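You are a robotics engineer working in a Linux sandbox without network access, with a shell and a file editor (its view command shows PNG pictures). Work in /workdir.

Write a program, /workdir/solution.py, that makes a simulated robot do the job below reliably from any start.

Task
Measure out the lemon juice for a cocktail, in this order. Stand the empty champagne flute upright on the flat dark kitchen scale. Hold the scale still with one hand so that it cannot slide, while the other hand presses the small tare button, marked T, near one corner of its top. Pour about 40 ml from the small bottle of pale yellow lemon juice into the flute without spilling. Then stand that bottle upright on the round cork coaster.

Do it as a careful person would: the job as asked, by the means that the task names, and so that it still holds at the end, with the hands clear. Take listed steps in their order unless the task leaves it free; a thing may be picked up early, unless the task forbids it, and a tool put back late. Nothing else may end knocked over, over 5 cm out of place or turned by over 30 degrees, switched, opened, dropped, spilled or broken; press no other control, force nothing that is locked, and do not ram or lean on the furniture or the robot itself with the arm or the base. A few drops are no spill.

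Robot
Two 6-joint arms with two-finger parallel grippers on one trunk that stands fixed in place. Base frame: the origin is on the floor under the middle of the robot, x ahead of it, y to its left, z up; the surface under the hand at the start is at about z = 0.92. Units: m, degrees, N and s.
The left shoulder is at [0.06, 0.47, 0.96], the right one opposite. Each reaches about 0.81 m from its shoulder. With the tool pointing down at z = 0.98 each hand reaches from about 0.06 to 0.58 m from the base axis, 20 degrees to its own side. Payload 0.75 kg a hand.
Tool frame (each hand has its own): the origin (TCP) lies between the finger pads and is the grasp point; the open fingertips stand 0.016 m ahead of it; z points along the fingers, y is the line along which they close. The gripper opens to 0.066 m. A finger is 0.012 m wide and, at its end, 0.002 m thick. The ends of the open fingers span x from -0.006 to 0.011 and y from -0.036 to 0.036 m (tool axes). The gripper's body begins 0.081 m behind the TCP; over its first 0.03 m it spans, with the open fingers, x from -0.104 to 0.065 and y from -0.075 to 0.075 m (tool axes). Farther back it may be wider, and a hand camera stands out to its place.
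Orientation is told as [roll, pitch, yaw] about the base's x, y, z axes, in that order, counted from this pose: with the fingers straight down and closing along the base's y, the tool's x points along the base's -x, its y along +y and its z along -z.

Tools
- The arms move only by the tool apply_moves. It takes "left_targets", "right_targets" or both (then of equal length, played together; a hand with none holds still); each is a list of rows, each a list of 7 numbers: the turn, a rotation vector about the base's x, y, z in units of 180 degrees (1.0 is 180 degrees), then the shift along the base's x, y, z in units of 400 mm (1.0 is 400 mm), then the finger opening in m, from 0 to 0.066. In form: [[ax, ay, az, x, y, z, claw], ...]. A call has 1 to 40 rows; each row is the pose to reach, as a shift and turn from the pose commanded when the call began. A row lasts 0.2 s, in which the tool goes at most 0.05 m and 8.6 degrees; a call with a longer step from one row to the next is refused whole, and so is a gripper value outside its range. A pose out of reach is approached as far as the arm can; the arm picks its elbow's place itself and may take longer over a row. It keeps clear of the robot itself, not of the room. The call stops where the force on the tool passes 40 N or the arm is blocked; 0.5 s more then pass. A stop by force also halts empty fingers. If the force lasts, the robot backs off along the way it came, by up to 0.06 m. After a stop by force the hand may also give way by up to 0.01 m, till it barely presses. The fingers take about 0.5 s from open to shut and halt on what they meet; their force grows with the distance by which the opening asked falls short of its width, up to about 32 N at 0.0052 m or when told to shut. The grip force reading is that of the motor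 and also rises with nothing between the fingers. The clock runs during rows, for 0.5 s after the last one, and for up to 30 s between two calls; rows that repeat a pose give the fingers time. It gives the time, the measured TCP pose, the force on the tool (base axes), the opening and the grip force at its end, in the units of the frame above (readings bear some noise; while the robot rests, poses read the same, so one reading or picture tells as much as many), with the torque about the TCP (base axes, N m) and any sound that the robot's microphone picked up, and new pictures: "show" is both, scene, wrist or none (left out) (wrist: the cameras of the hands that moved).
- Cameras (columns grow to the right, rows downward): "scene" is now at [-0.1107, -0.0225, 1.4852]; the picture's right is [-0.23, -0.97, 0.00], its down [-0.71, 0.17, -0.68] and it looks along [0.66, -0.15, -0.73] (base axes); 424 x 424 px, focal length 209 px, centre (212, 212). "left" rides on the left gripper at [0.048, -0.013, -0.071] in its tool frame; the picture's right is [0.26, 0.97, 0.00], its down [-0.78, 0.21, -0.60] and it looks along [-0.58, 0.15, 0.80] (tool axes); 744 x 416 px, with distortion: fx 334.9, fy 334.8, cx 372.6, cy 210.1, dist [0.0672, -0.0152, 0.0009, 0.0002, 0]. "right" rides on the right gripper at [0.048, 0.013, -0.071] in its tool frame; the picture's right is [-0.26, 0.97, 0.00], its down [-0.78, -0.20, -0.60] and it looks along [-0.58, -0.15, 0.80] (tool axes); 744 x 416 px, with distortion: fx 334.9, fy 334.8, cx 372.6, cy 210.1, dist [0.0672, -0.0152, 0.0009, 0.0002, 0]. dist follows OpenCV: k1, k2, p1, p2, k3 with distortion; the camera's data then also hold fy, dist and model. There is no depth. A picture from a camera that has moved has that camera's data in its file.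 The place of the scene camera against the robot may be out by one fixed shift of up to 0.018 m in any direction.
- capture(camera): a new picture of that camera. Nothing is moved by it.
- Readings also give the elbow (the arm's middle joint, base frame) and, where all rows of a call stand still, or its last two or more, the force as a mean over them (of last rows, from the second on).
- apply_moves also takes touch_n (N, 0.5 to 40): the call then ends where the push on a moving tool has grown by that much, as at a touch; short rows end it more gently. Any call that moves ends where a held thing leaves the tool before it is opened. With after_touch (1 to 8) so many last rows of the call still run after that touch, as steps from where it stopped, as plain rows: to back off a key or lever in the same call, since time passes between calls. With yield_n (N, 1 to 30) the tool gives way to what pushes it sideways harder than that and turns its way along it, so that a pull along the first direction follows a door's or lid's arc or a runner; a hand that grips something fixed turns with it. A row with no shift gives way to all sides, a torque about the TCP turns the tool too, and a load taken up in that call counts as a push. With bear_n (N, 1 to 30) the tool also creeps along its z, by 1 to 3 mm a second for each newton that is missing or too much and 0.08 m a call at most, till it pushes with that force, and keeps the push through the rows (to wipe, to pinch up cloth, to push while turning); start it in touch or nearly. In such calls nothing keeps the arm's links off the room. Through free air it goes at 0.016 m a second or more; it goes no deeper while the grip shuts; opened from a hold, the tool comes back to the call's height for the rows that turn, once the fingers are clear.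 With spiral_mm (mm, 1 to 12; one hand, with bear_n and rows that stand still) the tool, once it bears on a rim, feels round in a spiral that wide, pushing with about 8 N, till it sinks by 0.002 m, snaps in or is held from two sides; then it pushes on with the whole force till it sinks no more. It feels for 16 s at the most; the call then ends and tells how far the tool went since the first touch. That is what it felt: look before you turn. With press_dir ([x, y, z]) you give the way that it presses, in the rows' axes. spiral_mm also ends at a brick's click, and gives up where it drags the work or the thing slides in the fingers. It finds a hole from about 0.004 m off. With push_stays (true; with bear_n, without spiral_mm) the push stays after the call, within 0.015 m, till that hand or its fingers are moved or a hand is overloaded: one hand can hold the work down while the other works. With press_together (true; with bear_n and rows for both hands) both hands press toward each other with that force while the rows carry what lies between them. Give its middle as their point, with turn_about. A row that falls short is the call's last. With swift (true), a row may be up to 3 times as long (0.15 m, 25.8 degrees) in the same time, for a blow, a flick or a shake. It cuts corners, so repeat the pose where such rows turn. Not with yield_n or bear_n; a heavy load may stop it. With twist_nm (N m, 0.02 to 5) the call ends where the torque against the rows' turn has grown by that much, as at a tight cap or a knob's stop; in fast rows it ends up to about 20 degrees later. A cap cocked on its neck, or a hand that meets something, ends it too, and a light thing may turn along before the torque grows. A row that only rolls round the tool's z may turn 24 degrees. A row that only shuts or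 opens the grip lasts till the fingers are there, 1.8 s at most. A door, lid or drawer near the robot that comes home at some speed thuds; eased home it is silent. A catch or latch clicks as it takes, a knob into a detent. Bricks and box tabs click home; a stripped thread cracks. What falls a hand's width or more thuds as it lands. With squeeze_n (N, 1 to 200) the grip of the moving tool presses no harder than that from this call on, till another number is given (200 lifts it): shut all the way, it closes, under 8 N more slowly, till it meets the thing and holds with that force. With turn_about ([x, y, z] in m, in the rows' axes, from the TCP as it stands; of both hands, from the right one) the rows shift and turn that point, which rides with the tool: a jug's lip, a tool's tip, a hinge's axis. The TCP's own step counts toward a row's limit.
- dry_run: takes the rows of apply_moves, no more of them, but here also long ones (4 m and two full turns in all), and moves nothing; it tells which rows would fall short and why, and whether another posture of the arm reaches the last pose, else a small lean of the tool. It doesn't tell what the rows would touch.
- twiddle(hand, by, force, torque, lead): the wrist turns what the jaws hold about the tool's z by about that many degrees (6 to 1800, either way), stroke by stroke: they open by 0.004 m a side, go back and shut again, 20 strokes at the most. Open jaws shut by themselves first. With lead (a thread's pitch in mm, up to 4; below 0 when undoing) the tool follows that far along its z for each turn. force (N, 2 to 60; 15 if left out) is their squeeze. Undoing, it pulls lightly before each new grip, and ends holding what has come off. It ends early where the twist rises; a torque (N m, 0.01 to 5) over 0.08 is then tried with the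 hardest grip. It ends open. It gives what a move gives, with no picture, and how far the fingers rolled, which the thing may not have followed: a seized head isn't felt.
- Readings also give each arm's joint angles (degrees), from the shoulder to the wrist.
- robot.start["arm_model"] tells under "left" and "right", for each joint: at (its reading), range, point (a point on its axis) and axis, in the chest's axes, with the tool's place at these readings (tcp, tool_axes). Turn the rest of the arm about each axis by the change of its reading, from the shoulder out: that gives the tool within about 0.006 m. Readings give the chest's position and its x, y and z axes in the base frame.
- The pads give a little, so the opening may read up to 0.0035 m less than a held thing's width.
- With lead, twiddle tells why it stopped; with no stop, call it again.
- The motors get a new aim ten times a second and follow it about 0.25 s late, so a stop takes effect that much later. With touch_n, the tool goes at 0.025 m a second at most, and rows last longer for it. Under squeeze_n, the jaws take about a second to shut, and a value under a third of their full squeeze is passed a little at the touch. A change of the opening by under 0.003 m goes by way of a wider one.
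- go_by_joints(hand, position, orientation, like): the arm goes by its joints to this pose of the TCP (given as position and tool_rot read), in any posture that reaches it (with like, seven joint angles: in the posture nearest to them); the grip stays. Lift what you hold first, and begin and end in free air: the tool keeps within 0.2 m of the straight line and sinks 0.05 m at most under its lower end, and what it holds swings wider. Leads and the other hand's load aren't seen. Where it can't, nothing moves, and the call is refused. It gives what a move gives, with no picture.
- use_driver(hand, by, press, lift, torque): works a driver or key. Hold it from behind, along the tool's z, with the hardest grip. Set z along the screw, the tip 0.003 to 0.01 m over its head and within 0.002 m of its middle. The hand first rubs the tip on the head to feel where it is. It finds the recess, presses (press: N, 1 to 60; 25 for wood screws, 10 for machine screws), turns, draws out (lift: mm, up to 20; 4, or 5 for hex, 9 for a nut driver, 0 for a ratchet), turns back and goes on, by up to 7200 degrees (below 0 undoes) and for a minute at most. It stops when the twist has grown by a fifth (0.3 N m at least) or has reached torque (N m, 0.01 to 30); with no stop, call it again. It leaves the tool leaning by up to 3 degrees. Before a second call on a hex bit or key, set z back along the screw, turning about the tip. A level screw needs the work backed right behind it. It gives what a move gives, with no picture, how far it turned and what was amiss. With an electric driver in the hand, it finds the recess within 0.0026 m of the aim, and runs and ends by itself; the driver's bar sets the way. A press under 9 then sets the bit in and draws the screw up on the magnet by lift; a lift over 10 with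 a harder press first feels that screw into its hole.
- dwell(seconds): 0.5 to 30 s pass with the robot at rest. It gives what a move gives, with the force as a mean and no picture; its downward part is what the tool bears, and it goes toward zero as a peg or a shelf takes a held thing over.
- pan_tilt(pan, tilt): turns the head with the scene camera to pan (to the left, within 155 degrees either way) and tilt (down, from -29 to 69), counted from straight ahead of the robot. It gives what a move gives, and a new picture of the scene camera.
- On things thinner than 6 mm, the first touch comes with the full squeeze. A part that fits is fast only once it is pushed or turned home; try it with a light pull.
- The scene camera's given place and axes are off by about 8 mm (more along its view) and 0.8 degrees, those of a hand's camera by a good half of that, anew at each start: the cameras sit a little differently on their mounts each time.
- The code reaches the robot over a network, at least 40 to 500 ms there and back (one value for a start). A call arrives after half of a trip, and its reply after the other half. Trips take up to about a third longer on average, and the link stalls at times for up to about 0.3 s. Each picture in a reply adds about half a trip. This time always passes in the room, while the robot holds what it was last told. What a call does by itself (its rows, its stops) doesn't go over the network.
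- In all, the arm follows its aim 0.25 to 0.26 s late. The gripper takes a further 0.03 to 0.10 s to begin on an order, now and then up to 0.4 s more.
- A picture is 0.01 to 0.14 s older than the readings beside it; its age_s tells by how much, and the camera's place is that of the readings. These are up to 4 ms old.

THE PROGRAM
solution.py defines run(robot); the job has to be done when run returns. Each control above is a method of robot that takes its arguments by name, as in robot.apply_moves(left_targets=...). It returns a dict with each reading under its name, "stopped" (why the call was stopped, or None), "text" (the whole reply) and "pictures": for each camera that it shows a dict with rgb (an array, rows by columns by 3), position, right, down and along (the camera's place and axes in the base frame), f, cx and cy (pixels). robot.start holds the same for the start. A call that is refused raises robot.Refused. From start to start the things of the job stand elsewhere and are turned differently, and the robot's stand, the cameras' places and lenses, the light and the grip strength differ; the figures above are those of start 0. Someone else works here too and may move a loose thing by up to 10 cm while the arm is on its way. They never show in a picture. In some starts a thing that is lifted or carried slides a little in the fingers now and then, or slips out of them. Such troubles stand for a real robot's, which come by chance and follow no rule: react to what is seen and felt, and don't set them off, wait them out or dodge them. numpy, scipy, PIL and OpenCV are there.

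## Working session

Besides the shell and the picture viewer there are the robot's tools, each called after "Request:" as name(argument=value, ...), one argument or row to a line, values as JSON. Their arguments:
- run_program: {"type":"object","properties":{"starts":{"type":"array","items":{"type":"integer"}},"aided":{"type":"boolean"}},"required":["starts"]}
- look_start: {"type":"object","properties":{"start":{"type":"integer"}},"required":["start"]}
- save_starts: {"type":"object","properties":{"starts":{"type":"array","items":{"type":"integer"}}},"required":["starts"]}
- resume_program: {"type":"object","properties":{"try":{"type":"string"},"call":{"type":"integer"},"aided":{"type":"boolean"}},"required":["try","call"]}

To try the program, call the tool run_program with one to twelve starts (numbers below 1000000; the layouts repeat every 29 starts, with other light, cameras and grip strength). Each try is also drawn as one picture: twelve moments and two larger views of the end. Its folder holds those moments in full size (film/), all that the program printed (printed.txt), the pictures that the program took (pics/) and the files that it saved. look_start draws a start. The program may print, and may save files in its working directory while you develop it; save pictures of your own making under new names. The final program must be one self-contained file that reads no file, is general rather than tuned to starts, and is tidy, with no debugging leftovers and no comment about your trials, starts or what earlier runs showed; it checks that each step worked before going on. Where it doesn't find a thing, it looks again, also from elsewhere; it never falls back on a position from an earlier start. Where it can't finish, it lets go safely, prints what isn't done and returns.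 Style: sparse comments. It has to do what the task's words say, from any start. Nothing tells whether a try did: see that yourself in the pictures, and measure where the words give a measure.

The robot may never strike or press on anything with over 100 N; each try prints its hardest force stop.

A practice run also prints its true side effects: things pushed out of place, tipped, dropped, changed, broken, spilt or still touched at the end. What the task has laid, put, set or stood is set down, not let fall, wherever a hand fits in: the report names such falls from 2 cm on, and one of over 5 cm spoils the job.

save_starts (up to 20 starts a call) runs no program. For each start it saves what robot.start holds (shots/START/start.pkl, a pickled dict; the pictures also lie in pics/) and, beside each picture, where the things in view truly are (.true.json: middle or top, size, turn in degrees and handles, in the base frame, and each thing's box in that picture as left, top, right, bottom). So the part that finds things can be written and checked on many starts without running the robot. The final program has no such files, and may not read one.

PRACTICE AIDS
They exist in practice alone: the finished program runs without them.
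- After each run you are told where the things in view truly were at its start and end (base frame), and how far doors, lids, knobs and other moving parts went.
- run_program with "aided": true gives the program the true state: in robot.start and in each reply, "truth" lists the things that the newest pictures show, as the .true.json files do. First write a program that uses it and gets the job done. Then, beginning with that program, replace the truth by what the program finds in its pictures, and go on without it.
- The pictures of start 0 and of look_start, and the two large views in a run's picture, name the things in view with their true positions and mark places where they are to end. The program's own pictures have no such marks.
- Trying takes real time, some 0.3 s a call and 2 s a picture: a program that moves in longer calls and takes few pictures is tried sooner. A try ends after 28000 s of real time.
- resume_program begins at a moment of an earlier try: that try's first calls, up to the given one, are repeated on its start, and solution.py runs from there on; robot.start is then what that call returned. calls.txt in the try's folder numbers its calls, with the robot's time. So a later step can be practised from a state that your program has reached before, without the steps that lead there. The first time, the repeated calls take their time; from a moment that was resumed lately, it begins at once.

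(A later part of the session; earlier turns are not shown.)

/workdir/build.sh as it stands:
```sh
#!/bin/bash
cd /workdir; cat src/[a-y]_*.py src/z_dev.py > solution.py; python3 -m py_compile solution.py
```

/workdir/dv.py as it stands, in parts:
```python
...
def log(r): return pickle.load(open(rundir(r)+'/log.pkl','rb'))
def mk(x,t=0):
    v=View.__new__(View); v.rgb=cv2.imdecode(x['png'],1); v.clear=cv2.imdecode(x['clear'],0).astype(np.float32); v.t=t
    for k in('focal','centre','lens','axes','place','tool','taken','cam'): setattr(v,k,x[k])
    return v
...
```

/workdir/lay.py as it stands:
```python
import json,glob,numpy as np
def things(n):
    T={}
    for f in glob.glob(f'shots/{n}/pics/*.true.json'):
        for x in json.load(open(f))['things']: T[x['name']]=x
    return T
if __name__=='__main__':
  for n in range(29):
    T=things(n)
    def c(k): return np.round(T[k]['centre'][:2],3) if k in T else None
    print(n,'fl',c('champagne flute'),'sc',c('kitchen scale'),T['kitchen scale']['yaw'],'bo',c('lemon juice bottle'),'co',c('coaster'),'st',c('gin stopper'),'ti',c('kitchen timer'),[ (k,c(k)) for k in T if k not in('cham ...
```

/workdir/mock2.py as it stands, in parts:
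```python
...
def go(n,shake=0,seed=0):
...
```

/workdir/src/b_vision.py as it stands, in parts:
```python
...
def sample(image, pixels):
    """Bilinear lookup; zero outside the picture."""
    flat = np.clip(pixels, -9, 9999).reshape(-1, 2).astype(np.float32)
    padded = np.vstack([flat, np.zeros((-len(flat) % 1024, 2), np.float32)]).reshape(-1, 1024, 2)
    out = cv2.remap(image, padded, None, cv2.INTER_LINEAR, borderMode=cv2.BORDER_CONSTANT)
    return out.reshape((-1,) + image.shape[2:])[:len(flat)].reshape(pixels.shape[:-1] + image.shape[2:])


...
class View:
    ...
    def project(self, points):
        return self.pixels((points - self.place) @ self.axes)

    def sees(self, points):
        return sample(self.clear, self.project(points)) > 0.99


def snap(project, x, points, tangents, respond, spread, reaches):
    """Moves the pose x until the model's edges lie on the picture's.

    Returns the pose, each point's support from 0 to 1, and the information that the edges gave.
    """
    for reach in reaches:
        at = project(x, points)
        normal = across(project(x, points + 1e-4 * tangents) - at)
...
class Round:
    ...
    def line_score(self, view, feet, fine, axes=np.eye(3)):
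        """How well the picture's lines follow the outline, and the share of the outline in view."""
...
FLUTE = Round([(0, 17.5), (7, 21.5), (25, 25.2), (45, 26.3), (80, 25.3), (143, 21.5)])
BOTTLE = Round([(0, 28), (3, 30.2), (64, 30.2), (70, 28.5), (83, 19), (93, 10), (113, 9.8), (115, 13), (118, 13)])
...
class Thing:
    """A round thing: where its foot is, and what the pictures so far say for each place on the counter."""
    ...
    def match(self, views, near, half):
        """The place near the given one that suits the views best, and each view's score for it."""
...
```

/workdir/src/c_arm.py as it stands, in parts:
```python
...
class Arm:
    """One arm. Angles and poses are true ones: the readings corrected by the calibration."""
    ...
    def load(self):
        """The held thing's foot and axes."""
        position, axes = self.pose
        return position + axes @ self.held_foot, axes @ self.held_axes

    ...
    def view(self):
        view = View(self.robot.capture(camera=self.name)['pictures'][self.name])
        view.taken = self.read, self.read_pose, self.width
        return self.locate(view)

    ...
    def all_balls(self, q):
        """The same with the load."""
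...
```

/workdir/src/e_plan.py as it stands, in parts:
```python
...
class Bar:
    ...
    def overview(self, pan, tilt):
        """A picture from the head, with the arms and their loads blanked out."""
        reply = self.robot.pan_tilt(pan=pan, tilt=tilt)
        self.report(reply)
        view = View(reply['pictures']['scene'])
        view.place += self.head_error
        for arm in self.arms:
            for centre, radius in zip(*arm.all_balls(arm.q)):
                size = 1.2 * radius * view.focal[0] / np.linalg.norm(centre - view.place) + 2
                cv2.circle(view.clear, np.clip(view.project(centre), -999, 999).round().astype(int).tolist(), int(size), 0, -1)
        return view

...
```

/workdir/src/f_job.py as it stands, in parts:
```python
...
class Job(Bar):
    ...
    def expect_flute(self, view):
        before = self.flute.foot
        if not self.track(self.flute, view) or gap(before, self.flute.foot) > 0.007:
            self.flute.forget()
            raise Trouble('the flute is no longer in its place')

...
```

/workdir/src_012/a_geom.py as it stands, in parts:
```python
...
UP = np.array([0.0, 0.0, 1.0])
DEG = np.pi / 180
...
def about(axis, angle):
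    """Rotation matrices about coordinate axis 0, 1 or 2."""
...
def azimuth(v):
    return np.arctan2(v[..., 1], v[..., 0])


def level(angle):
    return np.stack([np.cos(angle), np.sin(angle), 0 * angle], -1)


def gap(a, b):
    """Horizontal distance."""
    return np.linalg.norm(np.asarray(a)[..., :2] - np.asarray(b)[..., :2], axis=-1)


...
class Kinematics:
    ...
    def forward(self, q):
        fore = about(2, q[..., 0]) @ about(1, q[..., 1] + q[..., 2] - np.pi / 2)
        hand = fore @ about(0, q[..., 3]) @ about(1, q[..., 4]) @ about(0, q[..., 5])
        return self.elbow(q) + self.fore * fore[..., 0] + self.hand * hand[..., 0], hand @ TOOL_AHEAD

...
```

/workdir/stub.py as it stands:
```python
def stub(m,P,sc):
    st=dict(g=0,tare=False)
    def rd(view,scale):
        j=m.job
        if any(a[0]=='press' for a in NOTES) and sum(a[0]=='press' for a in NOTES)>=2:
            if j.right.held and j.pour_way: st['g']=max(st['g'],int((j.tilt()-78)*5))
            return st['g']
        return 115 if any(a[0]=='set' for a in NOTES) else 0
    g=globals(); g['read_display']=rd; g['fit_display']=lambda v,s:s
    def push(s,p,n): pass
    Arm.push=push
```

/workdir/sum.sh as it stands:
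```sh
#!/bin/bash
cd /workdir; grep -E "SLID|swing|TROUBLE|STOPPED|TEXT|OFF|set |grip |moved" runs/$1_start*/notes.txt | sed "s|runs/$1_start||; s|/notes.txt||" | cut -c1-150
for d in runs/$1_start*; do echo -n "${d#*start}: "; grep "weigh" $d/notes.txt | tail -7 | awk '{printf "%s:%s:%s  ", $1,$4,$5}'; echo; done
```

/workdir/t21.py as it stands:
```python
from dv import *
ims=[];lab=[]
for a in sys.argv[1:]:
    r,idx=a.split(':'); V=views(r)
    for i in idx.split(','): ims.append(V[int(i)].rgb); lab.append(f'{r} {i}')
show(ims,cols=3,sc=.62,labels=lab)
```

```bash
cd /workdir; cat > mock3.py <<'E'
import sys
src=open('mock2.py').read().split("if __name__")[0]; exec(src)
def forced(arm,view,most):
    if most<.3:
        s=about(1,float(sys.argv[1])*DEG); arm.held_foot,arm.held_axes=s@arm.held_foot,s@arm.held_axes
    return False
Job.swung=staticmethod(forced)
for n in sys.argv[2:]: go(int(n))
E
nproc; (for g in "0 1 2 3 4 5 6 7" "8 9 10 11 12 13 14" "15 16 17 18 19 20 21" "22 23 24 25 26 27 28"; do OMP_NUM_THREADS=1 timeout 550 python3 mock3.py 14 $g > m_${g%% *}.txt 2>&1 & done; wait); cat m_0.txt m_8.txt m_15.txt m_22.txt | grep -v "^Done" | sed 's/\[.*(.carry., \([^)]*\))\]/last carry \1/' | cut -c1-120
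```

```text
2
0 t 342 calls 239 pics 80 cpu 40 jump 11 last carry -20.0, 0.03, 0.0
1 t 337 calls 242 pics 82 cpu 37 jump 11 last carry -20.0, 0.03, 0.0
2 t 342 calls 236 pics 79 cpu 38 jump 11 last carry -10.0, 0.03, 0.0
3 t 355 calls 247 pics 83 cpu 38 jump 11 last carry 20.0, 0.03, 0.05
4 t 342 calls 244 pics 83 cpu 40 jump 11 last carry 10.0, 0.03, 0.0
5 t 366 calls 260 pics 86 cpu 39 jump 11 last carry 20.0, 0.03, 0.0
6 t 341 calls 234 pics 79 cpu 37 jump 11 last carry -10.0, 0.03, 0.0
7 t 363 calls 248 pics 79 cpu 18 jump 11 last carry 20.0, 0.03, 0.0
8 t 362 calls 253 pics 83 cpu 41 jump 11 last carry 20.0, 0.03, 0.05
9 t 357 calls 243 pics 80 cpu 39 jump 11 last carry 10.0, 0.03, 0.05
10 t 362 calls 246 pics 79 cpu 40 jump 11 last carry 10.0, 0.03, 0.05
11 t 353 calls 244 pics 82 cpu 38 jump 11 last carry 10.0, 0.03, 0.1
12 t 355 calls 242 pics 79 cpu 38 jump 11 last carry 20.0, 0.03, 0.05
13 t 350 calls 247 pics 82 cpu 40 jump 11 last carry 20.0, 0.03, 0.05
14 t 346 calls 243 pics 83 cpu 35 jump 11 last carry -20.0, 0.03, 0.0
15 t 326 calls 225 pics 76 cpu 41 jump 11 last carry -20.0, 0.03, 0.0
16 t 350 calls 243 pics 83 cpu 38 jump 11 last carry 20.0, 0.03, 0.05
17 t 345 calls 238 pics 79 cpu 38 jump 11 last carry -10.0, 0.03, 0.0
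18 t 359 calls 253 pics 83 cpu 39 jump 11 last carry 20.0, 0.03, 0.05
19 t 352 calls 241 pics 76 cpu 39 jump 11 last carry -20.0, 0.03, 0.0
20 t 353 calls 249 pics 83 cpu 39 jump 11 last carry -10.0, 0.03, 0.0
21 t 362 calls 253 pics 83 cpu 38 jump 11 last carry 10.0, 0.03, 0.0
22 t 345 calls 245 pics 83 cpu 40 jump 11 last carry 20.0, 0.03, 0.0
23 t 341 calls 239 pics 83 cpu 39 jump 11 last carry -20.0, 0.03, 0.0
24 t 350 calls 244 pics 79 cpu 39 jump 11 last carry 20.0, 0.03, 0.05
25 t 356 calls 247 pics 83 cpu 38 jump 11 last carry -10.0, 0.03, 0.0
26 t 352 calls 246 pics 83 cpu 40 jump 11 last carry 10.0, 0.03, 0.05
27 t 360 calls 253 pics 83 cpu 36 jump 11 last carry -20.0, 0.03, 0.0
28 t 352 calls 248 pics 83 cpu 37 jump 11 last carry 20.0, 0.03, 0.05
```

Request:
run_program(
  starts=[146,149,152,155,157,166],
)

```text
start 146: the program ran to its end; ended at 321 s after 205 calls; force stops 0; side effects: none; picture: runs/015_start146/film.png
truly, at the start (base frame, m): champagne flute middle [0.536, 0.156, 0.991], turned 126.0 degrees; kitchen scale pan top [0.444, -0.033, 0.938], turned -65.0 degrees; kitchen scale middle [0.428, -0.04, 0.929], turned -65.0 degrees; lemon juice bottle middle [0.392, -0.354, 0.979], turned -79.0 degrees; coaster middle [0.609, -0.24, 0.923], turned 77.0 degrees; dial middle [0.585, 0.55, 0.968], turned to 0.0 degrees (shut 0.0, open 355.0); gin stopper middle [0.565, 0.395, 0.932], turned -90.0 degrees; kitchen timer middle [0.585, 0.55, 0.937], turned -90.0 degrees; bar spoon middle [0.545, -0.71, 0.924], turned -88.0 degrees
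truly, at the end (base frame, m): champagne flute middle [0.441, -0.031, 1.009], turned 112.0 degrees; kitchen scale pan top [0.444, -0.032, 0.938], turned -65.0 degrees; kitchen scale middle [0.428, -0.04, 0.929], turned -65.0 degrees; kitchen scale tare button middle [0.372, -0.126, 0.939], slid to -0.0 (shut 0.0, open 0.002); lemon juice bottle middle [0.612, -0.239, 0.985], turned -49.0 degrees; coaster middle [0.609, -0.24, 0.923], turned 77.0 degrees; dial middle [0.585, 0.55, 0.968], turned to 0.0 degrees (shut 0.0, open 355.0); gin stopper middle [0.565, 0.395, 0.932], turned -90.0 degrees; kitchen timer middle [0.585, 0.55, 0.937], turned -90.0 degrees; bar spoon middle [0.545, -0.71, 0.924], turned -88.0 degrees
truly, parts that move: dial turns from 0 (shut) to 355 (open) degrees: 0 at the start, 0 to 0 on the way, 0 at the end; kitchen scale tare button slides from 0 (shut) to 2 (open) mm: -0 at the start, -0 to 2 on the way, -0 at the end
Done: the scale shows 39 g of juice.
real s 664 robot s 321 views 82 MB 386

start 149: the program ran to its end; ended at 388 s after 204 calls; force stops 0; side effects: none; picture: runs/015_start149/film.png
truly, at the start (base frame, m): champagne flute middle [0.524, 0.321, 0.991], turned 58.0 degrees; kitchen scale pan top [0.483, 0.036, 0.938], turned -73.0 degrees; kitchen scale middle [0.466, 0.031, 0.929], turned -73.0 degrees; lemon juice bottle middle [0.406, -0.281, 0.979], turned -30.0 degrees; coaster middle [0.561, -0.25, 0.923], turned -133.0 degrees; gin stopper middle [0.565, 0.495, 0.932], turned -90.0 degrees; bar spoon middle [0.545, -0.61, 0.924], turned -88.0 degrees; dial middle [0.585, 0.65, 0.968], turned to 0.0 degrees (shut 0.0, open 355.0); kitchen timer middle [0.585, 0.65, 0.937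], turned -90.0 degrees
truly, at the end (base frame, m): champagne flute middle [0.483, 0.032, 1.009], turned 22.0 degrees; kitchen scale pan top [0.483, 0.036, 0.938], turned -73.0 degrees; kitchen scale middle [0.466, 0.031, 0.929], turned -73.0 degrees; lemon juice bottle middle [0.562, -0.251, 0.985], turned -55.0 degrees; coaster middle [0.561, -0.25, 0.923], turned -133.0 degrees; gin stopper middle [0.565, 0.495, 0.932], turned -90.0 degrees; bar spoon middle [0.545, -0.61, 0.924], turned -88.0 degrees; dial middle [0.585, 0.65, 0.968], turned to 0.0 degrees (shut 0.0, open 355.0); kitchen timer middle [0.585, 0.65, 0.937], turned -90.0 degrees
truly, parts that move: dial turns from 0 (shut) to 355 (open) degrees: 0 at the start, 0 to 0 on the way, 0 at the end; kitchen scale tare button slides from 0 (shut) to 2 (open) mm: -0 at the start, -0 to 2 on the way, -0 at the end
Done: the scale shows 39 g of juice.
real s 734 robot s 387 views 77 MB 387

start 152: the program ran to its end; ended at 381 s after 202 calls; force stops 0; side effects: none; picture: runs/015_start152/film.png
truly, at the start (base frame, m): champagne flute middle [0.66, 0.198, 0.991], turned -48.0 degrees; kitchen scale pan top [0.474, 0.076, 0.938], turned -57.0 degrees; kitchen scale middle [0.459, 0.066, 0.929], turned -57.0 degrees; lemon juice bottle middle [0.367, -0.231, 0.979], turned 166.0 degrees; coaster middle [0.573, -0.278, 0.923], turned 45.0 degrees; gin stopper middle [0.615, 0.495, 0.932], turned -90.0 degrees; bar spoon middle [0.595, -0.61, 0.924], turned -88.0 degrees; dial middle [0.635, 0.65, 0.968], turned to 0.0 degrees (shut 0.0, open 355.0); kitchen timer middle [0.635, 0.65, 0.937], turned -90.0 degrees
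truly, at the end (base frame, m): champagne flute middle [0.474, 0.077, 1.009], turned -75.0 degrees; kitchen scale pan top [0.474, 0.076, 0.938], turned -57.0 degrees; kitchen scale middle [0.459, 0.066, 0.929], turned -57.0 degrees; kitchen scale tare button middle [0.417, -0.027, 0.939], slid to -0.0 (shut 0.0, open 0.002); lemon juice bottle middle [0.579, -0.28, 0.985], turned 126.0 degrees; coaster middle [0.573, -0.278, 0.923], turned 45.0 degrees; gin stopper middle [0.615, 0.495, 0.932], turned -90.0 degrees; bar spoon middle [0.595, -0.61, 0.924], turned -88.0 degrees; dial middle [0.635, 0.65, 0.968], turned to 0.0 degrees (shut 0.0, open 355.0); kitchen timer middle [0.635, 0.65, 0.937], turned -90.0 degrees
truly, parts that move: dial turns from 0 (shut) to 355 (open) degrees: 0 at the start, 0 to 0 on the way, 0 at the end; kitchen scale tare button slides from 0 (shut) to 2 (open) mm: -0 at the start, -0 to 2 on the way, -0 at the end
Done: the scale shows 42 g of juice.
real s 690 robot s 381 views 75 MB 386

start 155: the program ran to its end; ended at 360 s after 197 calls; force stops 0; side effects: none; picture: runs/015_start155/film.png
truly, at the start (base frame, m): champagne flute middle [0.593, 0.256, 0.991], turned -135.0 degrees; kitchen scale pan top [0.412, 0.172, 0.938], turned -95.0 degrees; kitchen scale middle [0.394, 0.174, 0.929], turned -95.0 degrees; lemon juice bottle middle [0.48, -0.171, 0.979], turned 116.0 degrees; coaster middle [0.631, 0.035, 0.923], turned 19.0 degrees; bar spoon middle [0.545, -0.51, 0.924], turned -88.0 degrees; gin stopper middle [0.565, 0.595, 0.932], turned -90.0 degrees; dial middle [0.585, 0.75, 0.968], turned to 0.0 degrees (shut 0.0, open 355.0)
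truly, at the end (base frame, m): champagne flute middle [0.409, 0.176, 1.009], turned -154.0 degrees; kitchen scale pan top [0.412, 0.172, 0.938], turned -95.0 degrees; kitchen scale middle [0.394, 0.174, 0.929], turned -95.0 degrees; kitchen scale tare button middle [0.303, 0.127, 0.939], slid to -0.0 (shut 0.0, open 0.002); lemon juice bottle middle [0.629, 0.032, 0.985], turned 125.0 degrees; coaster middle [0.632, 0.035, 0.923], turned 19.0 degrees; bar spoon middle [0.545, -0.51, 0.924], turned -88.0 degrees; gin stopper middle [0.565, 0.595, 0.932], turned -90.0 degrees; dial middle [0.585, 0.75, 0.968], turned to 0.0 degrees (shut 0.0, open 355.0)
truly, parts that move: dial turns from 0 (shut) to 355 (open) degrees: 0 at the start, 0 to 0 on the way, 0 at the end; kitchen scale tare button slides from 0 (shut) to 2 (open) mm: -0 at the start, -0 to 2 on the way, -0 at the end
Done: the scale shows 44 g of juice.
real s 710 robot s 360 views 78 MB 387

start 157: the program ran to its end; ended at 525 s after 292 calls; force stops 0; side effects: none; picture: runs/015_start157/film.png
truly, at the start (base frame, m): champagne flute middle [0.638, 0.266, 0.991], turned -5.0 degrees; kitchen scale pan top [0.519, 0.05, 0.938], turned -90.0 degrees; kitchen scale middle [0.501, 0.05, 0.929], turned -90.0 degrees; lemon juice bottle middle [0.439, -0.093, 0.979], turned 24.0 degrees; coaster middle [0.654, -0.21, 0.923], turned 138.0 degrees; gin stopper middle [0.665, 0.495, 0.932], turned -90.0 degrees
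truly, at the end (base frame, m): champagne flute middle [0.518, 0.049, 1.009], turned -38.0 degrees; kitchen scale pan top [0.519, 0.05, 0.938], turned -90.0 degrees; kitchen scale middle [0.501, 0.05, 0.929], turned -90.0 degrees; kitchen scale tare button middle [0.415, -0.005, 0.939], slid to -0.0 (shut 0.0, open 0.002); lemon juice bottle middle [0.657, -0.212, 0.985], turned -11.0 degrees; coaster middle [0.654, -0.21, 0.923], turned 138.0 degrees; gin stopper middle [0.665, 0.495, 0.932], turned -90.0 degrees
truly, parts that move: kitchen scale tare button slides from 0 (shut) to 2 (open) mm: -0 at the start, -0 to 2 on the way, -0 at the end; dial turns from 0 (shut) to 355 (open) degrees: 0 at the start, 0 to 0 on the way, 0 at the end
Setback: the flute is no longer in its place.
Setback: the flute is no longer in its place.
Done: the scale shows 42 g of juice.
real s 975 robot s 524 views 106 MB 387

start 166: the program ran to its end; ended at 352 s after 199 calls; force stops 0; side effects: none; picture: runs/015_start166/film.png
truly, at the start (base frame, m): champagne flute middle [0.542, 0.343, 0.991], turned -173.0 degrees; kitchen scale pan top [0.456, 0.07, 0.938], turned -92.0 degrees; kitchen scale middle [0.438, 0.071, 0.929], turned -92.0 degrees; lemon juice bottle middle [0.394, -0.272, 0.979], turned -69.0 degrees; coaster middle [0.532, -0.18, 0.923], turned 76.0 degrees; gin stopper middle [0.565, 0.495, 0.932], turned -90.0 degrees; bar spoon middle [0.545, -0.61, 0.924], turned -88.0 degrees; dial middle [0.585, 0.65, 0.968], turned to 0.0 degrees (shut 0.0, open 355.0); kitchen timer middle [0.585, 0.65, 0.937], turned -90.0 degrees
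truly, at the end (base frame, m): champagne flute middle [0.458, 0.069, 1.009], turned 155.0 degrees; kitchen scale pan top [0.456, 0.071, 0.938], turned -92.0 degrees; kitchen scale middle [0.438, 0.071, 0.929], turned -92.0 degrees; kitchen scale tare button middle [0.35, 0.019, 0.939], slid to -0.0 (shut 0.0, open 0.002); lemon juice bottle middle [0.534, -0.181, 0.985], turned -46.0 degrees; coaster middle [0.532, -0.18, 0.923], turned 76.0 degrees; gin stopper middle [0.565, 0.495, 0.932], turned -90.0 degrees; dial middle [0.585, 0.65, 0.968], turned to 0.0 degrees (shut 0.0, open 355.0); bar spoon middle [0.545, -0.61, 0.924], turned -88.0 degrees; kitchen timer middle [0.585, 0.65, 0.937], turned -90.0 degrees
truly, parts that move: dial turns from 0 (shut) to 355 (open) degrees: 0 at the start, 0 to 0 on the way, 0 at the end; kitchen scale tare button slides from 0 (shut) to 2 (open) mm: -0 at the start, -0 to 2 on the way, -0 at the end
Done: the scale shows 42 g of juice.
real s 692 robot s 352 views 77 MB 386
```

```bash
cd /workdir; ./sum.sh 015 | grep -vE "grip 0.0[45]|set .*0.938" | cut -c1-150; sed -n '/STEP stand the flute/,$p' runs/015_start157/notes.txt | grep -E "track flute|now|TROUBLE|STEP|seek|set" | cut -c1-130 | head -50
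```

```text
146: 128.8 v28 SLID 0.005 0.0506
146: 136.2 v30 SLID 0.005 0.05
146: 144.5 v34 swing 2.0 0.01 -0.002 0.2668 0.2668
146: 230.2 v44 grip 0.0188 [-0.0009 0.0013 0.1048]
146: 282.9 v75 swing 0. -0.002 0. 0.2274 0.2274
146: 301.4 v77 set [0.6144 -0.2416 0.9276] 0.926 0.0186
149: 168.1 v30 swing -2.0 0.002 -0.002 0.3071 0.3071
149: 266.5 v40 grip 0.0191 [-0.0014 -0.0031 0.1038]
149: 336.9 v70 swing -6.0 -0.004 -0.002 0.3277 0.3214
149: 366.8 v72 set [0.5567 -0.253 0.926] 0.926 0.0183
152: 158.3 v30 swing 0. 0.002 -0.002 0.2526 0.2526
152: 253.9 v40 grip 0.0195 [-0.0008 -0.0022 0.1033]
152: 326.4 v68 swing -4.0 -0.004 0.002 0.2685 0.2685
152: 359.6 v70 set [0.5706 -0.2793 0.927] 0.926 0.0193
155: 153.5 v30 swing 0. 0.002 -0.004 0.2227 0.2227
155: 250.6 v40 grip 0.0196 [-0.005 -0.0002 0.1059]
155: 314.8 v71 swing 0. 0.002 -0.006 0.3376 0.3376
155: 337.8 v73 set [0.6318 0.0391 0.9308] 0.926 0.0194
157: 148.8 v30 swing 2.0 0.002 -0.002 0.3843 0.3843
157: 237.2 v40 grip 0.0198 [-0.0007 -0.003 0.1027]
157: 254.2 v43 TROUBLE the flute is no longer in its place
157: 276.9 v46 set [0.447 -0.09 0.92] 0.92 0.0198
157: 330.2 v53 grip 0.0197 [-0.003 -0.0029 0.1026]
157: 347.2 v56 TROUBLE the flute is no longer in its place
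157: 369.6 v59 set [0.4468 -0.089 0.9203] 0.92 0.0197
157: 424.4 v66 grip 0.0198 [-0.0041 -0.0013 0.1039]
157: 484.2 v99 swing 2.0 0.006 0.004 0.2945 0.2945
157: 504.4 v101 set [0.6631 -0.2096 0.9246] 0.926 0.0197
166: 150.1 v30 swing 0. 0.002 0. 0.2458 0.2458
166: 244.6 v40 grip 0.0196 [-0.0036 0.001 0.1045]
166: 310.8 v70 swing 2.0 -0.002 0.004 0.3053 0.3053
166: 331.6 v72 set [0.5329 -0.1753 0.9267] 0.926 0.0191
146: 267.2:28:84.0  268.2:30:84.3  269.4:31:84.2  270.4:32:85.1  271.4:33:85.8  272.7:37:85.9  277.3:39:72.3  
149: 315.2:26:84.4  317.3:30:85.9  319.2:34:85.9  321.0:36:85.9  322.8:37:86.0  324.8:38:86.1  330.5:39:72.4  
152: 305.6:28:84.1  307.4:33:84.1  309.6:36:84.2  311.4:37:84.2  312.9:37:84.9  314.4:40:85.7  319.7:42:71.6  
155: 295.7:34:84.3  297.3:35:84.3  298.9:35:84.7  300.2:36:85.2  301.6:37:86.3  303.3:41:86.7  308.5:44:72.9  
157: 467.0:33:84.1  468.1:34:84.7  469.4:36:84.7  471.0:37:84.8  472.0:38:85.7  473.4:40:85.8  478.2:42:71.4  
166: 291.8:30:83.9  293.6:34:84.0  295.2:36:84.0  296.8:37:84.1  298.1:37:84.9  299.3:40:85.1  304.7:42:71.1  
 111.1 v23 STEP stand the flute on the scale
 114.6 v24 track flute [0.6445 0.269 0.92] [-0.0005 0.001 0.] 0.421 rival 0.421 0.
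 114.6 v24 now [0.6449 0.2687 0.92] [0.0013 0.0025]
 117.5 v25 track flute [0.6419 0.2692 0.92] [-0.003 0.0005 0.] 0.4347 rival 0.4347 0.
 117.5 v25 now [0.6448 0.2685 0.92] [0.0012 0.0028]
 119.8 v26 track flute [0.6443 0.2685 0.92] [-0.0005 0. 0.] 0.4631 rival 0.4631 0.
 119.8 v26 now [0.6448 0.2685 0.92] [0.0012 0.0032]
 151.6 v30 set [0.5267 0.0495 0.9383] 0.938 0.0501
 164.8 v32 track flute [0.5342 0.0455 0.938] [0.0075 -0.004 0.] 0.4041 rival 0.4041 0.
 164.8 v32 now [0.5293 0.0474 0.938] [0.0015 0.008]
 164.8 v32 STEP tare the scale
 216.4 v37 track flute [0.5253 0.0519 0.938] [-0.004 0.0045 0.] 0.378 rival 0.378 0.
 216.4 v37 now [0.5228 0.0506 0.938] [0.0013 0.0035]
 216.4 v37 STEP pour 40 ml of juice
 219.6 v38 now [0.4454 -0.0915 0.92] [0.0013 0.0017]
 222.7 v39 now [0.4456 -0.0919 0.92] [0.0012 0.0019]
 225.8 v40 now [0.4456 -0.0923 0.92] [0.0012 0.0023]
 242.5 v42 track flute [0.5223 0.0526 0.938] [-0.0005 0.002 0.] 0.43 rival 0.43 0.
 242.5 v42 now [0.524 0.0514 0.938] [0.0012 0.0031]
 254.2 v43 track flute [0.522 0.0499 0.938] [-0.002 -0.0015 0.] 0.1742 rival 0.1742 0.
 254.2 v43 TROUBLE the flute is no longer in its place
 276.9 v46 set [0.447 -0.09 0.92] 0.92 0.0198
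 290.6 v47 STEP find the flute, the bottle and the coaster
 294.1 v48 now [0.4456 -0.091 0.92] [0.0015 0.0021]
 302.1 v49 track flute [0.526 0.0509 0.938] [0.002 -0.0005 0.] 0.4268 rival 0.4268 0.
 302.1 v49 now [0.5257 0.0511 0.938] [0.0015 0.0042]
 307.4 v50 STEP pour 40 ml of juice
 311.0 v51 now [0.4459 -0.0907 0.92] [0.0012 0.0016]
 314.2 v52 now [0.4462 -0.091 0.92] [0.0012 0.0019]
 317.4 v53 now [0.4458 -0.0914 0.92] [0.0012 0.0023]
 335.2 v55 track flute [0.5242 0.0516 0.938] [-0.0015 0.0005 0.] 0.4844 rival 0.4844 0.
 335.2 v55 now [0.5257 0.051 0.938] [0.0012 0.0043]
 347.2 v56 track flute [0.5212 0.051 0.938] [-0.0045 0. 0.] 0.1938 rival 0.1938 0.
 347.2 v56 TROUBLE the flute is no longer in its place
 369.6 v59 set [0.4468 -0.089 0.9203] 0.92 0.0197
 383.4 v60 STEP find the flute, the bottle and the coaster
 387.0 v61 now [0.4478 -0.091 0.92] [0.0015 0.0021]
 395.1 v62 track flute [0.5262 0.051 0.938] [0.0005 0. 0.] 0.4307 rival 0.4307 0.
 395.1 v62 now [0.5261 0.0511 0.938] [0.0015 0.0042]
 400.4 v63 STEP pour 40 ml of juice
 404.2 v64 now [0.4478 -0.0907 0.92] [0.0012 0.0016]
 407.4 v65 now [0.4475 -0.0899 0.92] [0.0012 0.002]
 410.6 v66 now [0.4472 -0.0901 0.92] [0.0012 0.0023]
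 430.0 v68 track flute [0.5221 0.0521 0.938] [-0.004 0.001 0.] 0.4041 rival 0.4041 0.
 430.0 v68 now [0.5261 0.0506 0.938] [0.0012 0.0043]
 441.0 v69 track flute [0.5226 0.0526 0.938] [-0.0035 0.002 0.] 0.3978 rival 0.3978 0.
 441.0 v69 now [0.5261 0.0509 0.938] [0.0012 0.0045]
 488.2 v99 STEP stand the bottle on the coaster
 504.4 v101 set [0.6631 -0.2096 0.9246] 0.926 0.0197
 510.4 v102 STEP find the flute, the bottle and the coaster
```

```bash
cd /workdir; timeout 100 python3 t21.py 015_start157:42,43,55,56,68,69; grep "pour " runs/015_start157/notes.txt; grep -h -A1 "track flute" runs/01[345]_start*/notes.txt | grep -B1 -c now; for d in runs/01[345]_start*; do awk '/ pour -?[0-9]/{p=1} p&&/track flute/{for(i=1;i<=NF;i++) if($i=="rival") printf "%s/%s ", $(i-1), $(i+1)} /weigh/{p=0}' $d/notes.txt; echo " ${d#runs/}"; done
```

```text
 216.4 v37 STEP pour 40 ml of juice
 237.2 v41 pour 20.0 -1.
 307.4 v50 STEP pour 40 ml of juice
 330.2 v54 pour 20.0 -1.
 400.4 v63 STEP pour 40 ml of juice
 424.4 v67 pour -20.0 1.
130
0.4085/0.4085 0.4252/0.4252  013_start1004
0.3125/0.3254 0.2831/0.2831  013_start103
0.3217/0.3217 0.2318/0.2785  013_start105
0.384/0.384 0.3386/0.3386  013_start161
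0.3379/0.3379 0.31/0.31  013_start220
0.4479/0.4479 0.3655/0.3655  013_start333
0.3791/0.3791 0.4731/0.4731  014_start116
0.4152/0.4152 0.3293/0.432  014_start118
0.3999/0.3999 0.2422/0.2422  014_start122
0.4758/0.4758 0.4313/0.4313  014_start125
0.3625/0.3625 0.3429/0.3429  014_start127
0.3179/0.3179 0.3388/0.3388  014_start143
0.4397/0.452 0.4693/0.4693  015_start146
0.3065/0.3304 0.2822/0.2822  015_start149
0.4716/0.4664 0.2309/0.2309  015_start152
0.3522/0.3522 0.3616/0.3616  015_start155
0.43/0.43 0.1742/0.1742 0.4268/0.4268 0.4844/0.4844 0.1938/0.1938 0.4307/0.4307 0.4041/0.4041 0.3978/0.3978  015_start157
0.4125/0.4125 0.3829/0.3829  015_start166
```

View /workdir/v/a.png

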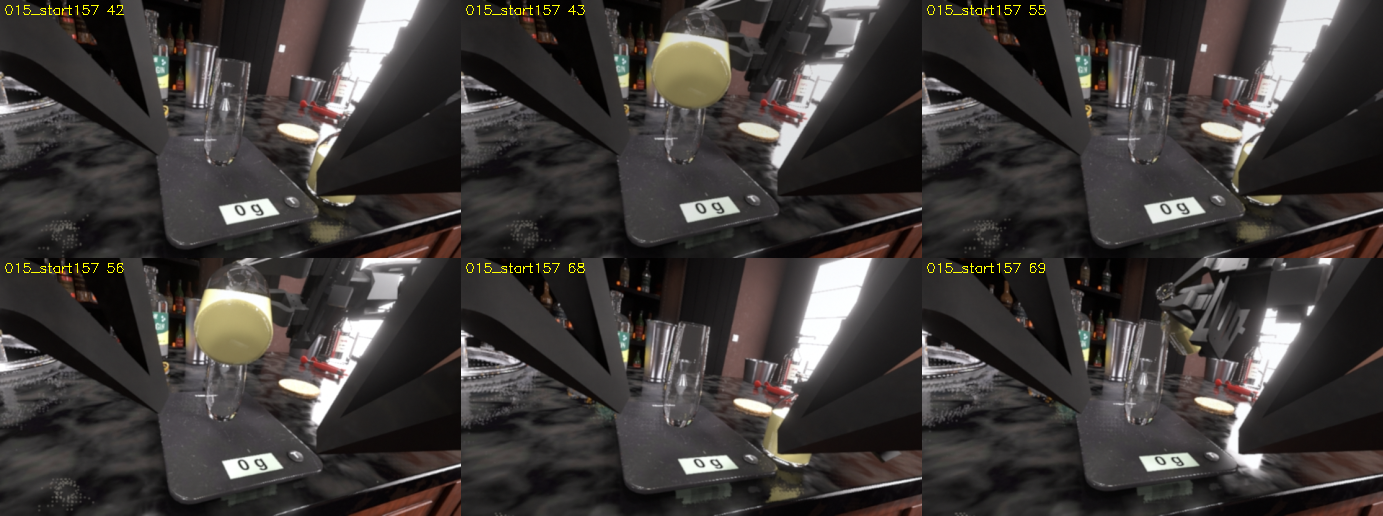

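```bash
cd /workdir; python3 - <<'E'
def sub(f,a,b,n=1):
    s=open(f).read(); assert s.count(a)==n,(f,a,s.count(a))
    open(f,'w').write(s.replace(a,b))
B,P,J='src/b_vision.py','src/e_plan.py','src/f_job.py'
sub(B,'''        return sample(self.clear, self.project(points)) > 0.99
''','''        return sample(self.clear, self.project(points)) > 0.99

    def blank(self, centres, radii, within=np.inf):
        """Rules out what is hidden by those of the balls that are nearer than within."""
        for centre, radius in zip(centres, radii):
            distance = np.linalg.norm(centre - self.place)
            if distance < within:
                middle = np.clip(self.project(centre), -999, 999).round().astype(int).tolist()
                cv2.circle(self.clear, middle, int(1.2 * radius * self.focal[0] / distance + 2), 0, -1)
''')
sub(P,'''            for centre, radius in zip(*arm.all_balls(arm.q)):
                size = 1.2 * radius * view.focal[0] / np.linalg.norm(centre - view.place) + 2
                cv2.circle(view.clear, np.clip(view.project(centre), -999, 999).round().astype(int).tolist(), int(size), 0, -1)
''','''            view.blank(*arm.all_balls(arm.q))
''')
E
cat > t45.py <<'E'
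from dv import *
from lay import things
class R: start=pickle.load(open('shots/0/start.pkl','rb'))
arm=Arm(R,'right',None); ims=[]
for r in sorted(glob.glob('runs/01[345]_start*')):
    L=log(r); out=[]; st=None; T=things(int(r.split('start')[1])%29); moved=[]
    for k,t,x in L:
        if k=='move' and x[0]=='right': arm.read=x[2]
        if k=='view': last=x
        if k=='note' and x[0]=='survey': off=x[1][:2]-T['kitchen scale']['centre'][:2]
        if k=='note' and x[0]=='grip' and x[1]<.03:
            p,Rr=arm.kin.forward(arm.q); arm.held=Thing('b',BOTTLE,None,0); arm.held_axes=Rr.T; arm.held_foot=Rr.T@(-x[2])*[1,0,1]; arm.width=.02
        if k=='note' and x[0]=='pour': st=0
        if k=='note' and x[0]=='track' and x[1]=='flute' and st is not None:
            st+=1
            if st==2:
                st=None; v=mk(last); foot=x[2]-x[3]; th=Thing('f',FLUTE,FLUTE.line_score,.28)
                v.blank(*arm.all_balls(arm.q),np.linalg.norm(foot+FLUTE.height*UP-v.place))
                f,(s,)=th.match([v],foot,.01); g,(rv,)=th.match([v],foot,.11)
                _,(s2,)=th.match([v],foot+.04*level(azimuth(foot-v.place)+np.pi/2),.01)
                out.append(f'{x[4]:.2f} -> {s:.2f} seen {FLUTE.line_score(v,foot[None],True)[1][0]:.2f} rival {rv:.2f} d{gap(f,g)*1e3:.0f} beside {s2:.2f} shift {np.round((f-foot)[:2]*1e3)}')
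    print(r[5:],*out,sep=' | ')
E
timeout 500 python3 t45.py
```

```text
013_start1004 | 0.43 -> 0.43 seen 1.00 rival 0.43 d0 beside 0.10 shift [ 8. -8.]
013_start103 | 0.28 -> 0.32 seen 0.51 rival 0.32 d0 beside 0.04 shift [-6.  3.]
013_start105 | 0.23 -> 0.33 seen 0.76 rival 0.33 d0 beside 0.28 shift [ 2. -2.]
013_start161 | 0.34 -> 0.34 seen 1.00 rival 0.34 d0 beside 0.03 shift [ 8. -3.]
013_start220 | 0.31 -> 0.31 seen 1.00 rival 0.31 d0 beside 0.27 shift [ 3. -2.]
013_start333 | 0.37 -> 0.39 seen 0.96 rival 0.39 d0 beside 0.20 shift [ 1. -2.]
014_start116 | 0.47 -> 0.47 seen 1.00 rival 0.47 d0 beside 0.09 shift [ 1. -3.]
014_start118 | 0.33 -> 0.33 seen 1.00 rival 0.43 d121 beside 0.20 shift [0. 2.]
014_start122 | 0.24 -> 0.46 seen 0.47 rival 0.46 d0 beside 0.02 shift [-1.  0.]
014_start125 | 0.43 -> 0.44 seen 0.96 rival 0.44 d0 beside 0.22 shift [0. 2.]
014_start127 | 0.34 -> 0.34 seen 1.00 rival 0.34 d0 beside 0.09 shift [1. 0.]
014_start143 | 0.34 -> 0.34 seen 1.00 rival 0.34 d0 beside 0.09 shift [-1.  2.]
015_start146 | 0.47 -> 0.48 seen 0.97 rival 0.48 d0 beside 0.11 shift [ 2. -2.]
015_start149 | 0.28 -> 0.37 seen 0.75 rival 0.37 d0 beside 0.03 shift [-2.  1.]
015_start152 | 0.23 -> 0.37 seen 0.48 rival 0.37 d0 beside 0.04 shift [ 4. -2.]
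015_start155 | 0.36 -> 0.38 seen 0.96 rival 0.38 d0 beside 0.03 shift [11. -3.]
015_start157 | 0.17 -> 0.36 seen 0.48 rival 0.36 d0 beside 0.08 shift [-2. -2.] | 0.19 -> 0.39 seen 0.49 rival 0.39 d0 beside 0.09 shift [-4.  0.] | 0.40 -> 0.40 seen 1.00 rival 0.40 d0 beside 0.25 shift [-3.  2.]
015_start166 | 0.38 -> 0.38 seen 1.00 rival 0.38 d0 beside 0.21 shift [1. 2.]
```

```bash
cd /workdir; cat > t46.py <<'E'
import glob,re,numpy as np
from lay import things
NM=dict(flute='champagne flute',bottle='lemon juice bottle',coaster='coaster')
for f in sorted(glob.glob('runs/*_start*/notes.txt')):
    n=int(re.search(r'start(\d+)',f).group(1)); T=things(n%29); got={}
    for l in open(f):
        if 'STEP stand the flute' in l: break
        m=re.search(r'seek (\w+) \[(\S+) (\S+)',l)
        if m: got[m.group(1)]=np.array([float(m.group(2)),float(m.group(3))])
        m=re.search(r'survey \[(\S+) (\S+)',l)
        if m: got['scale']=np.array([float(m.group(1)),float(m.group(2))])
    d={k:round(np.linalg.norm(v-T[NM.get(k,'kitchen scale')]['centre'][:2])*1e3) for k,v in got.items()}
    if d and max(d.values())>13: print(f,d)
E
timeout 100 python3 t46.py; ls -d runs/*_start* | wc -l
```

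```text
runs/008_start2/notes.txt {'scale': 5, 'bottle': 7, 'coaster': 308, 'flute': 5}
63
```

```bash
cd /workdir; python3 - <<'E'
def sub(f,a,b,n=1):
    s=open(f).read(); assert s.count(a)==n,(f,a,s.count(a))
    open(f,'w').write(s.replace(a,b))
J='src/f_job.py'
sub(J,'''        before = self.flute.foot
        if not self.track''','''        before = self.flute.foot
        view.blank(*self.right.all_balls(self.right.q), np.linalg.norm(before + FLUTE.height * UP - view.place))
        if not self.track''')
E
./build.sh; timeout 100 python3 mock2.py 0 12 | cut -c1-100; python3 -c "
print([(s,s%29) for s in (186,179,182,187,189,193)])"
```

```text
Done: the scale shows 40 g of juice.
12 t 354 calls 242 pics 79 cpu 19 jump 11 [('grasp', 0.0, 45.0), ('carry', 0.0, 0.03, 0.0), ('carry'
[(186, 12), (179, 5), (182, 8), (187, 13), (189, 15), (193, 19)]
```

Request:
run_program(
  starts=[186,179,182,187,189,193],
)

```text
start 186: the program ran to its end; ended at 417 s after 200 calls; force stops 0; side effects: none; picture: runs/016_start186/film.png
truly, at the start (base frame, m): champagne flute middle [0.638, 0.266, 0.991], turned -5.0 degrees; kitchen scale pan top [0.519, 0.05, 0.938], turned -90.0 degrees; kitchen scale middle [0.501, 0.05, 0.929], turned -90.0 degrees; lemon juice bottle middle [0.439, -0.093, 0.979], turned 24.0 degrees; coaster middle [0.654, -0.21, 0.923], turned 138.0 degrees; gin stopper middle [0.665, 0.495, 0.932], turned -90.0 degrees
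truly, at the end (base frame, m): champagne flute middle [0.519, 0.051, 1.009], turned -38.0 degrees; kitchen scale pan top [0.519, 0.05, 0.938], turned -90.0 degrees; kitchen scale middle [0.501, 0.05, 0.929], turned -90.0 degrees; kitchen scale tare button middle [0.415, -0.005, 0.939], slid to -0.0 (shut 0.0, open 0.002); lemon juice bottle middle [0.656, -0.213, 0.985], turned 17.0 degrees; coaster middle [0.654, -0.21, 0.923], turned 138.0 degrees; gin stopper middle [0.665, 0.495, 0.932], turned -90.0 degrees
truly, parts that move: kitchen scale tare button slides from 0 (shut) to 2 (open) mm: -0 at the start, -0 to 2 on the way, -0 at the end; dial turns from 0 (shut) to 355 (open) degrees: 0 at the start, 0 to 0 on the way, 0 at the end
Done: the scale shows 42 g of juice.
real s 758 robot s 417 views 74 MB 386

start 179: the program ran to its end; ended at 319 s after 207 calls; force stops 0; side effects: none; picture: runs/016_start179/film.png
truly, at the start (base frame, m): champagne flute middle [0.529, 0.224, 0.991], turned -99.0 degrees; kitchen scale pan top [0.446, 0.029, 0.938], turned -44.0 degrees; kitchen scale middle [0.434, 0.016, 0.929], turned -44.0 degrees; lemon juice bottle middle [0.463, -0.187, 0.979], turned -11.0 degrees; coaster middle [0.586, -0.269, 0.923], turned 113.0 degrees; gin stopper middle [0.565, 0.495, 0.932], turned -90.0 degrees; bar spoon middle [0.545, -0.61, 0.924], turned -88.0 degrees; dial middle [0.585, 0.65, 0.968], turned to 0.0 degrees (shut 0.0, open 355.0); kitchen timer middle [0.585, 0.65, 0.937], turned -90.0 degrees
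truly, at the end (base frame, m): champagne flute middle [0.448, 0.029, 1.009], turned -122.0 degrees; kitchen scale pan top [0.446, 0.029, 0.938], turned -44.0 degrees; kitchen scale middle [0.434, 0.016, 0.929], turned -44.0 degrees; kitchen scale tare button middle [0.413, -0.084, 0.939], slid to -0.0 (shut 0.0, open 0.002); lemon juice bottle middle [0.587, -0.272, 0.985], turned -12.0 degrees; coaster middle [0.586, -0.269, 0.923], turned 113.0 degrees; gin stopper middle [0.565, 0.495, 0.932], turned -90.0 degrees; bar spoon middle [0.545, -0.61, 0.924], turned -88.0 degrees; dial middle [0.585, 0.65, 0.968], turned to 0.0 degrees (shut 0.0, open 355.0); kitchen timer middle [0.585, 0.65, 0.937], turned -90.0 degrees
truly, parts that move: dial turns from 0 (shut) to 355 (open) degrees: 0 at the start, 0 to 0 on the way, 0 at the end; kitchen scale tare button slides from 0 (shut) to 2 (open) mm: -0 at the start, -0 to 2 on the way, -0 at the end
Done: the scale shows 40 g of juice.
real s 617 robot s 319 views 80 MB 386

start 182: the program ran to its end; ended at 350 s after 220 calls; force stops 0; side effects: none; picture: runs/016_start182/film.png
truly, at the start (base frame, m): champagne flute middle [0.573, 0.254, 0.991], turned 68.0 degrees; kitchen scale pan top [0.444, 0.046, 0.938], turned -66.0 degrees; kitchen scale middle [0.428, 0.039, 0.929], turned -66.0 degrees; lemon juice bottle middle [0.351, -0.231, 0.979], turned 75.0 degrees; coaster middle [0.735, -0.184, 0.923], turned -133.0 degrees; gin stopper middle [0.565, 0.495, 0.932], turned -90.0 degrees; bar spoon middle [0.545, -0.61, 0.924], turned -88.0 degrees; dial middle [0.585, 0.65, 0.968], turned to 0.0 degrees (shut 0.0, open 355.0); kitchen timer middle [0.585, 0.65, 0.937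], turned -90.0 degrees
truly, at the end (base frame, m): champagne flute middle [0.442, 0.051, 1.009], turned 41.0 degrees; kitchen scale pan top [0.444, 0.046, 0.938], turned -66.0 degrees; kitchen scale middle [0.428, 0.039, 0.929], turned -66.0 degrees; lemon juice bottle middle [0.741, -0.182, 0.985], turned 29.0 degrees; coaster middle [0.735, -0.184, 0.923], turned -133.0 degrees; gin stopper middle [0.565, 0.495, 0.932], turned -90.0 degrees; bar spoon middle [0.545, -0.61, 0.924], turned -88.0 degrees; dial middle [0.585, 0.65, 0.968], turned to 0.0 degrees (shut 0.0, open 355.0); kitchen timer middle [0.585, 0.65, 0.937], turned -90.0 degrees
truly, parts that move: dial turns from 0 (shut) to 355 (open) degrees: 0 at the start, 0 to 0 on the way, 0 at the end; kitchen scale tare button slides from 0 (shut) to 2 (open) mm: -0 at the start, -0 to 2 on the way, -0 at the end
Done: the scale shows 41 g of juice.
real s 667 robot s 350 views 81 MB 386

start 187: the program ran to its end; ended at 330 s after 203 calls; force stops 0; side effects: none; picture: runs/016_start187/film.png
truly, at the start (base frame, m): champagne flute middle [0.533, 0.181, 0.991], turned -54.0 degrees; kitchen scale pan top [0.461, -0.089, 0.938], turned -81.0 degrees; kitchen scale middle [0.443, -0.092, 0.929], turned -81.0 degrees; lemon juice bottle middle [0.457, -0.365, 0.979], turned -118.0 degrees; coaster middle [0.653, -0.265, 0.923], turned -176.0 degrees; dial middle [0.585, 0.55, 0.968], turned to 0.0 degrees (shut 0.0, open 355.0); gin stopper middle [0.565, 0.395, 0.932], turned -90.0 degrees; kitchen timer middle [0.585, 0.55, 0.937], turned -90.0 degrees; bar spoon middle [0.545, -0.71, 0.924], turned -88.0 degrees
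truly, at the end (base frame, m): champagne flute middle [0.459, -0.09, 1.009], turned -84.0 degrees; kitchen scale pan top [0.46, -0.089, 0.938], turned -81.0 degrees; kitchen scale middle [0.443, -0.092, 0.929], turned -81.0 degrees; kitchen scale tare button middle [0.366, -0.16, 0.939], slid to -0.0 (shut 0.0, open 0.002); lemon juice bottle middle [0.653, -0.265, 0.985], turned -128.0 degrees; coaster middle [0.653, -0.265, 0.923], turned -176.0 degrees; dial middle [0.585, 0.55, 0.968], turned to 0.0 degrees (shut 0.0, open 355.0); gin stopper middle [0.565, 0.395, 0.932], turned -90.0 degrees; kitchen timer middle [0.585, 0.55, 0.937], turned -90.0 degrees; bar spoon middle [0.545, -0.71, 0.924], turned -88.0 degrees
truly, parts that move: dial turns from 0 (shut) to 355 (open) degrees: 0 at the start, 0 to 0 on the way, 0 at the end; kitchen scale tare button slides from 0 (shut) to 2 (open) mm: -0 at the start, -0 to 2 on the way, -0 at the end
Done: the scale shows 39 g of juice.
real s 644 robot s 330 views 77 MB 386

start 189: the program ran to its end; ended at 341 s after 197 calls; force stops 0; side effects: none; picture: runs/016_start189/film.png
truly, at the start (base frame, m): champagne flute middle [0.54, 0.204, 0.991], turned 89.0 degrees; kitchen scale pan top [0.453, -0.05, 0.938], turned -90.0 degrees; kitchen scale middle [0.435, -0.05, 0.929], turned -90.0 degrees; lemon juice bottle middle [0.438, -0.262, 0.979], turned -26.0 degrees; coaster middle [0.578, -0.225, 0.923], turned -68.0 degrees; dial middle [0.585, 0.55, 0.968], turned to 0.0 degrees (shut 0.0, open 355.0); gin stopper middle [0.565, 0.395, 0.932], turned -90.0 degrees; kitchen timer middle [0.585, 0.55, 0.937], turned -90.0 degrees; bar spoon middle [0.545, -0.71, 0.924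], turned -88.0 degrees
truly, at the end (base frame, m): champagne flute middle [0.451, -0.054, 1.009], turned 55.0 degrees; kitchen scale pan top [0.453, -0.05, 0.938], turned -90.0 degrees; kitchen scale middle [0.435, -0.05, 0.929], turned -90.0 degrees; kitchen scale tare button middle [0.349, -0.105, 0.939], slid to -0.0 (shut 0.0, open 0.002); lemon juice bottle middle [0.579, -0.226, 0.985], turned -15.0 degrees; coaster middle [0.578, -0.225, 0.923], turned -68.0 degrees; dial middle [0.585, 0.55, 0.968], turned to 0.0 degrees (shut 0.0, open 355.0); gin stopper middle [0.565, 0.395, 0.932], turned -90.0 degrees; kitchen timer middle [0.585, 0.55, 0.937], turned -90.0 degrees; bar spoon middle [0.545, -0.71, 0.924], turned -88.0 degrees
truly, parts that move: dial turns from 0 (shut) to 355 (open) degrees: 0 at the start, 0 to 0 on the way, 0 at the end; kitchen scale tare button slides from 0 (shut) to 2 (open) mm: -0 at the start, -0 to 2 on the way, -0 at the end
Done: the scale shows 43 g of juice.
real s 676 robot s 341 views 77 MB 385

start 193: the program ran to its end; ended at 371 s after 199 calls; force stops 0; side effects: none; picture: runs/016_start193/film.png
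truly, at the start (base frame, m): champagne flute middle [0.63, 0.142, 0.991], turned 154.0 degrees; kitchen scale pan top [0.394, -0.05, 0.938], turned -49.0 degrees; kitchen scale middle [0.38, -0.062, 0.929], turned -49.0 degrees; lemon juice bottle middle [0.507, -0.383, 0.979], turned -166.0 degrees; coaster middle [0.657, -0.368, 0.923], turned 13.0 degrees; dial middle [0.585, 0.55, 0.968], turned to 0.0 degrees (shut 0.0, open 355.0); gin stopper middle [0.565, 0.395, 0.932], turned -90.0 degrees; kitchen timer middle [0.585, 0.55, 0.937], turned -90.0 degrees; bar spoon middle [0.545, -0.71, 0.924], turned -88.0 degrees
truly, at the end (base frame, m): champagne flute middle [0.396, -0.05, 1.009], turned 128.0 degrees; kitchen scale pan top [0.394, -0.05, 0.938], turned -49.0 degrees; kitchen scale middle [0.38, -0.062, 0.929], turned -49.0 degrees; lemon juice bottle middle [0.659, -0.365, 0.985], turned 178.0 degrees; coaster middle [0.657, -0.368, 0.923], turned 13.0 degrees; dial middle [0.585, 0.55, 0.968], turned to 0.0 degrees (shut 0.0, open 355.0); gin stopper middle [0.565, 0.395, 0.932], turned -90.0 degrees; kitchen timer middle [0.585, 0.55, 0.937], turned -90.0 degrees; bar spoon middle [0.545, -0.71, 0.924], turned -88.0 degrees
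truly, parts that move: dial turns from 0 (shut) to 355 (open) degrees: 0 at the start, 0 to 0 on the way, 0 at the end; kitchen scale tare button slides from 0 (shut) to 2 (open) mm: -0 at the start, -0 to 2 on the way, -0 at the end
Done: the scale shows 39 g of juice.
real s 696 robot s 371 views 75 MB 386
```

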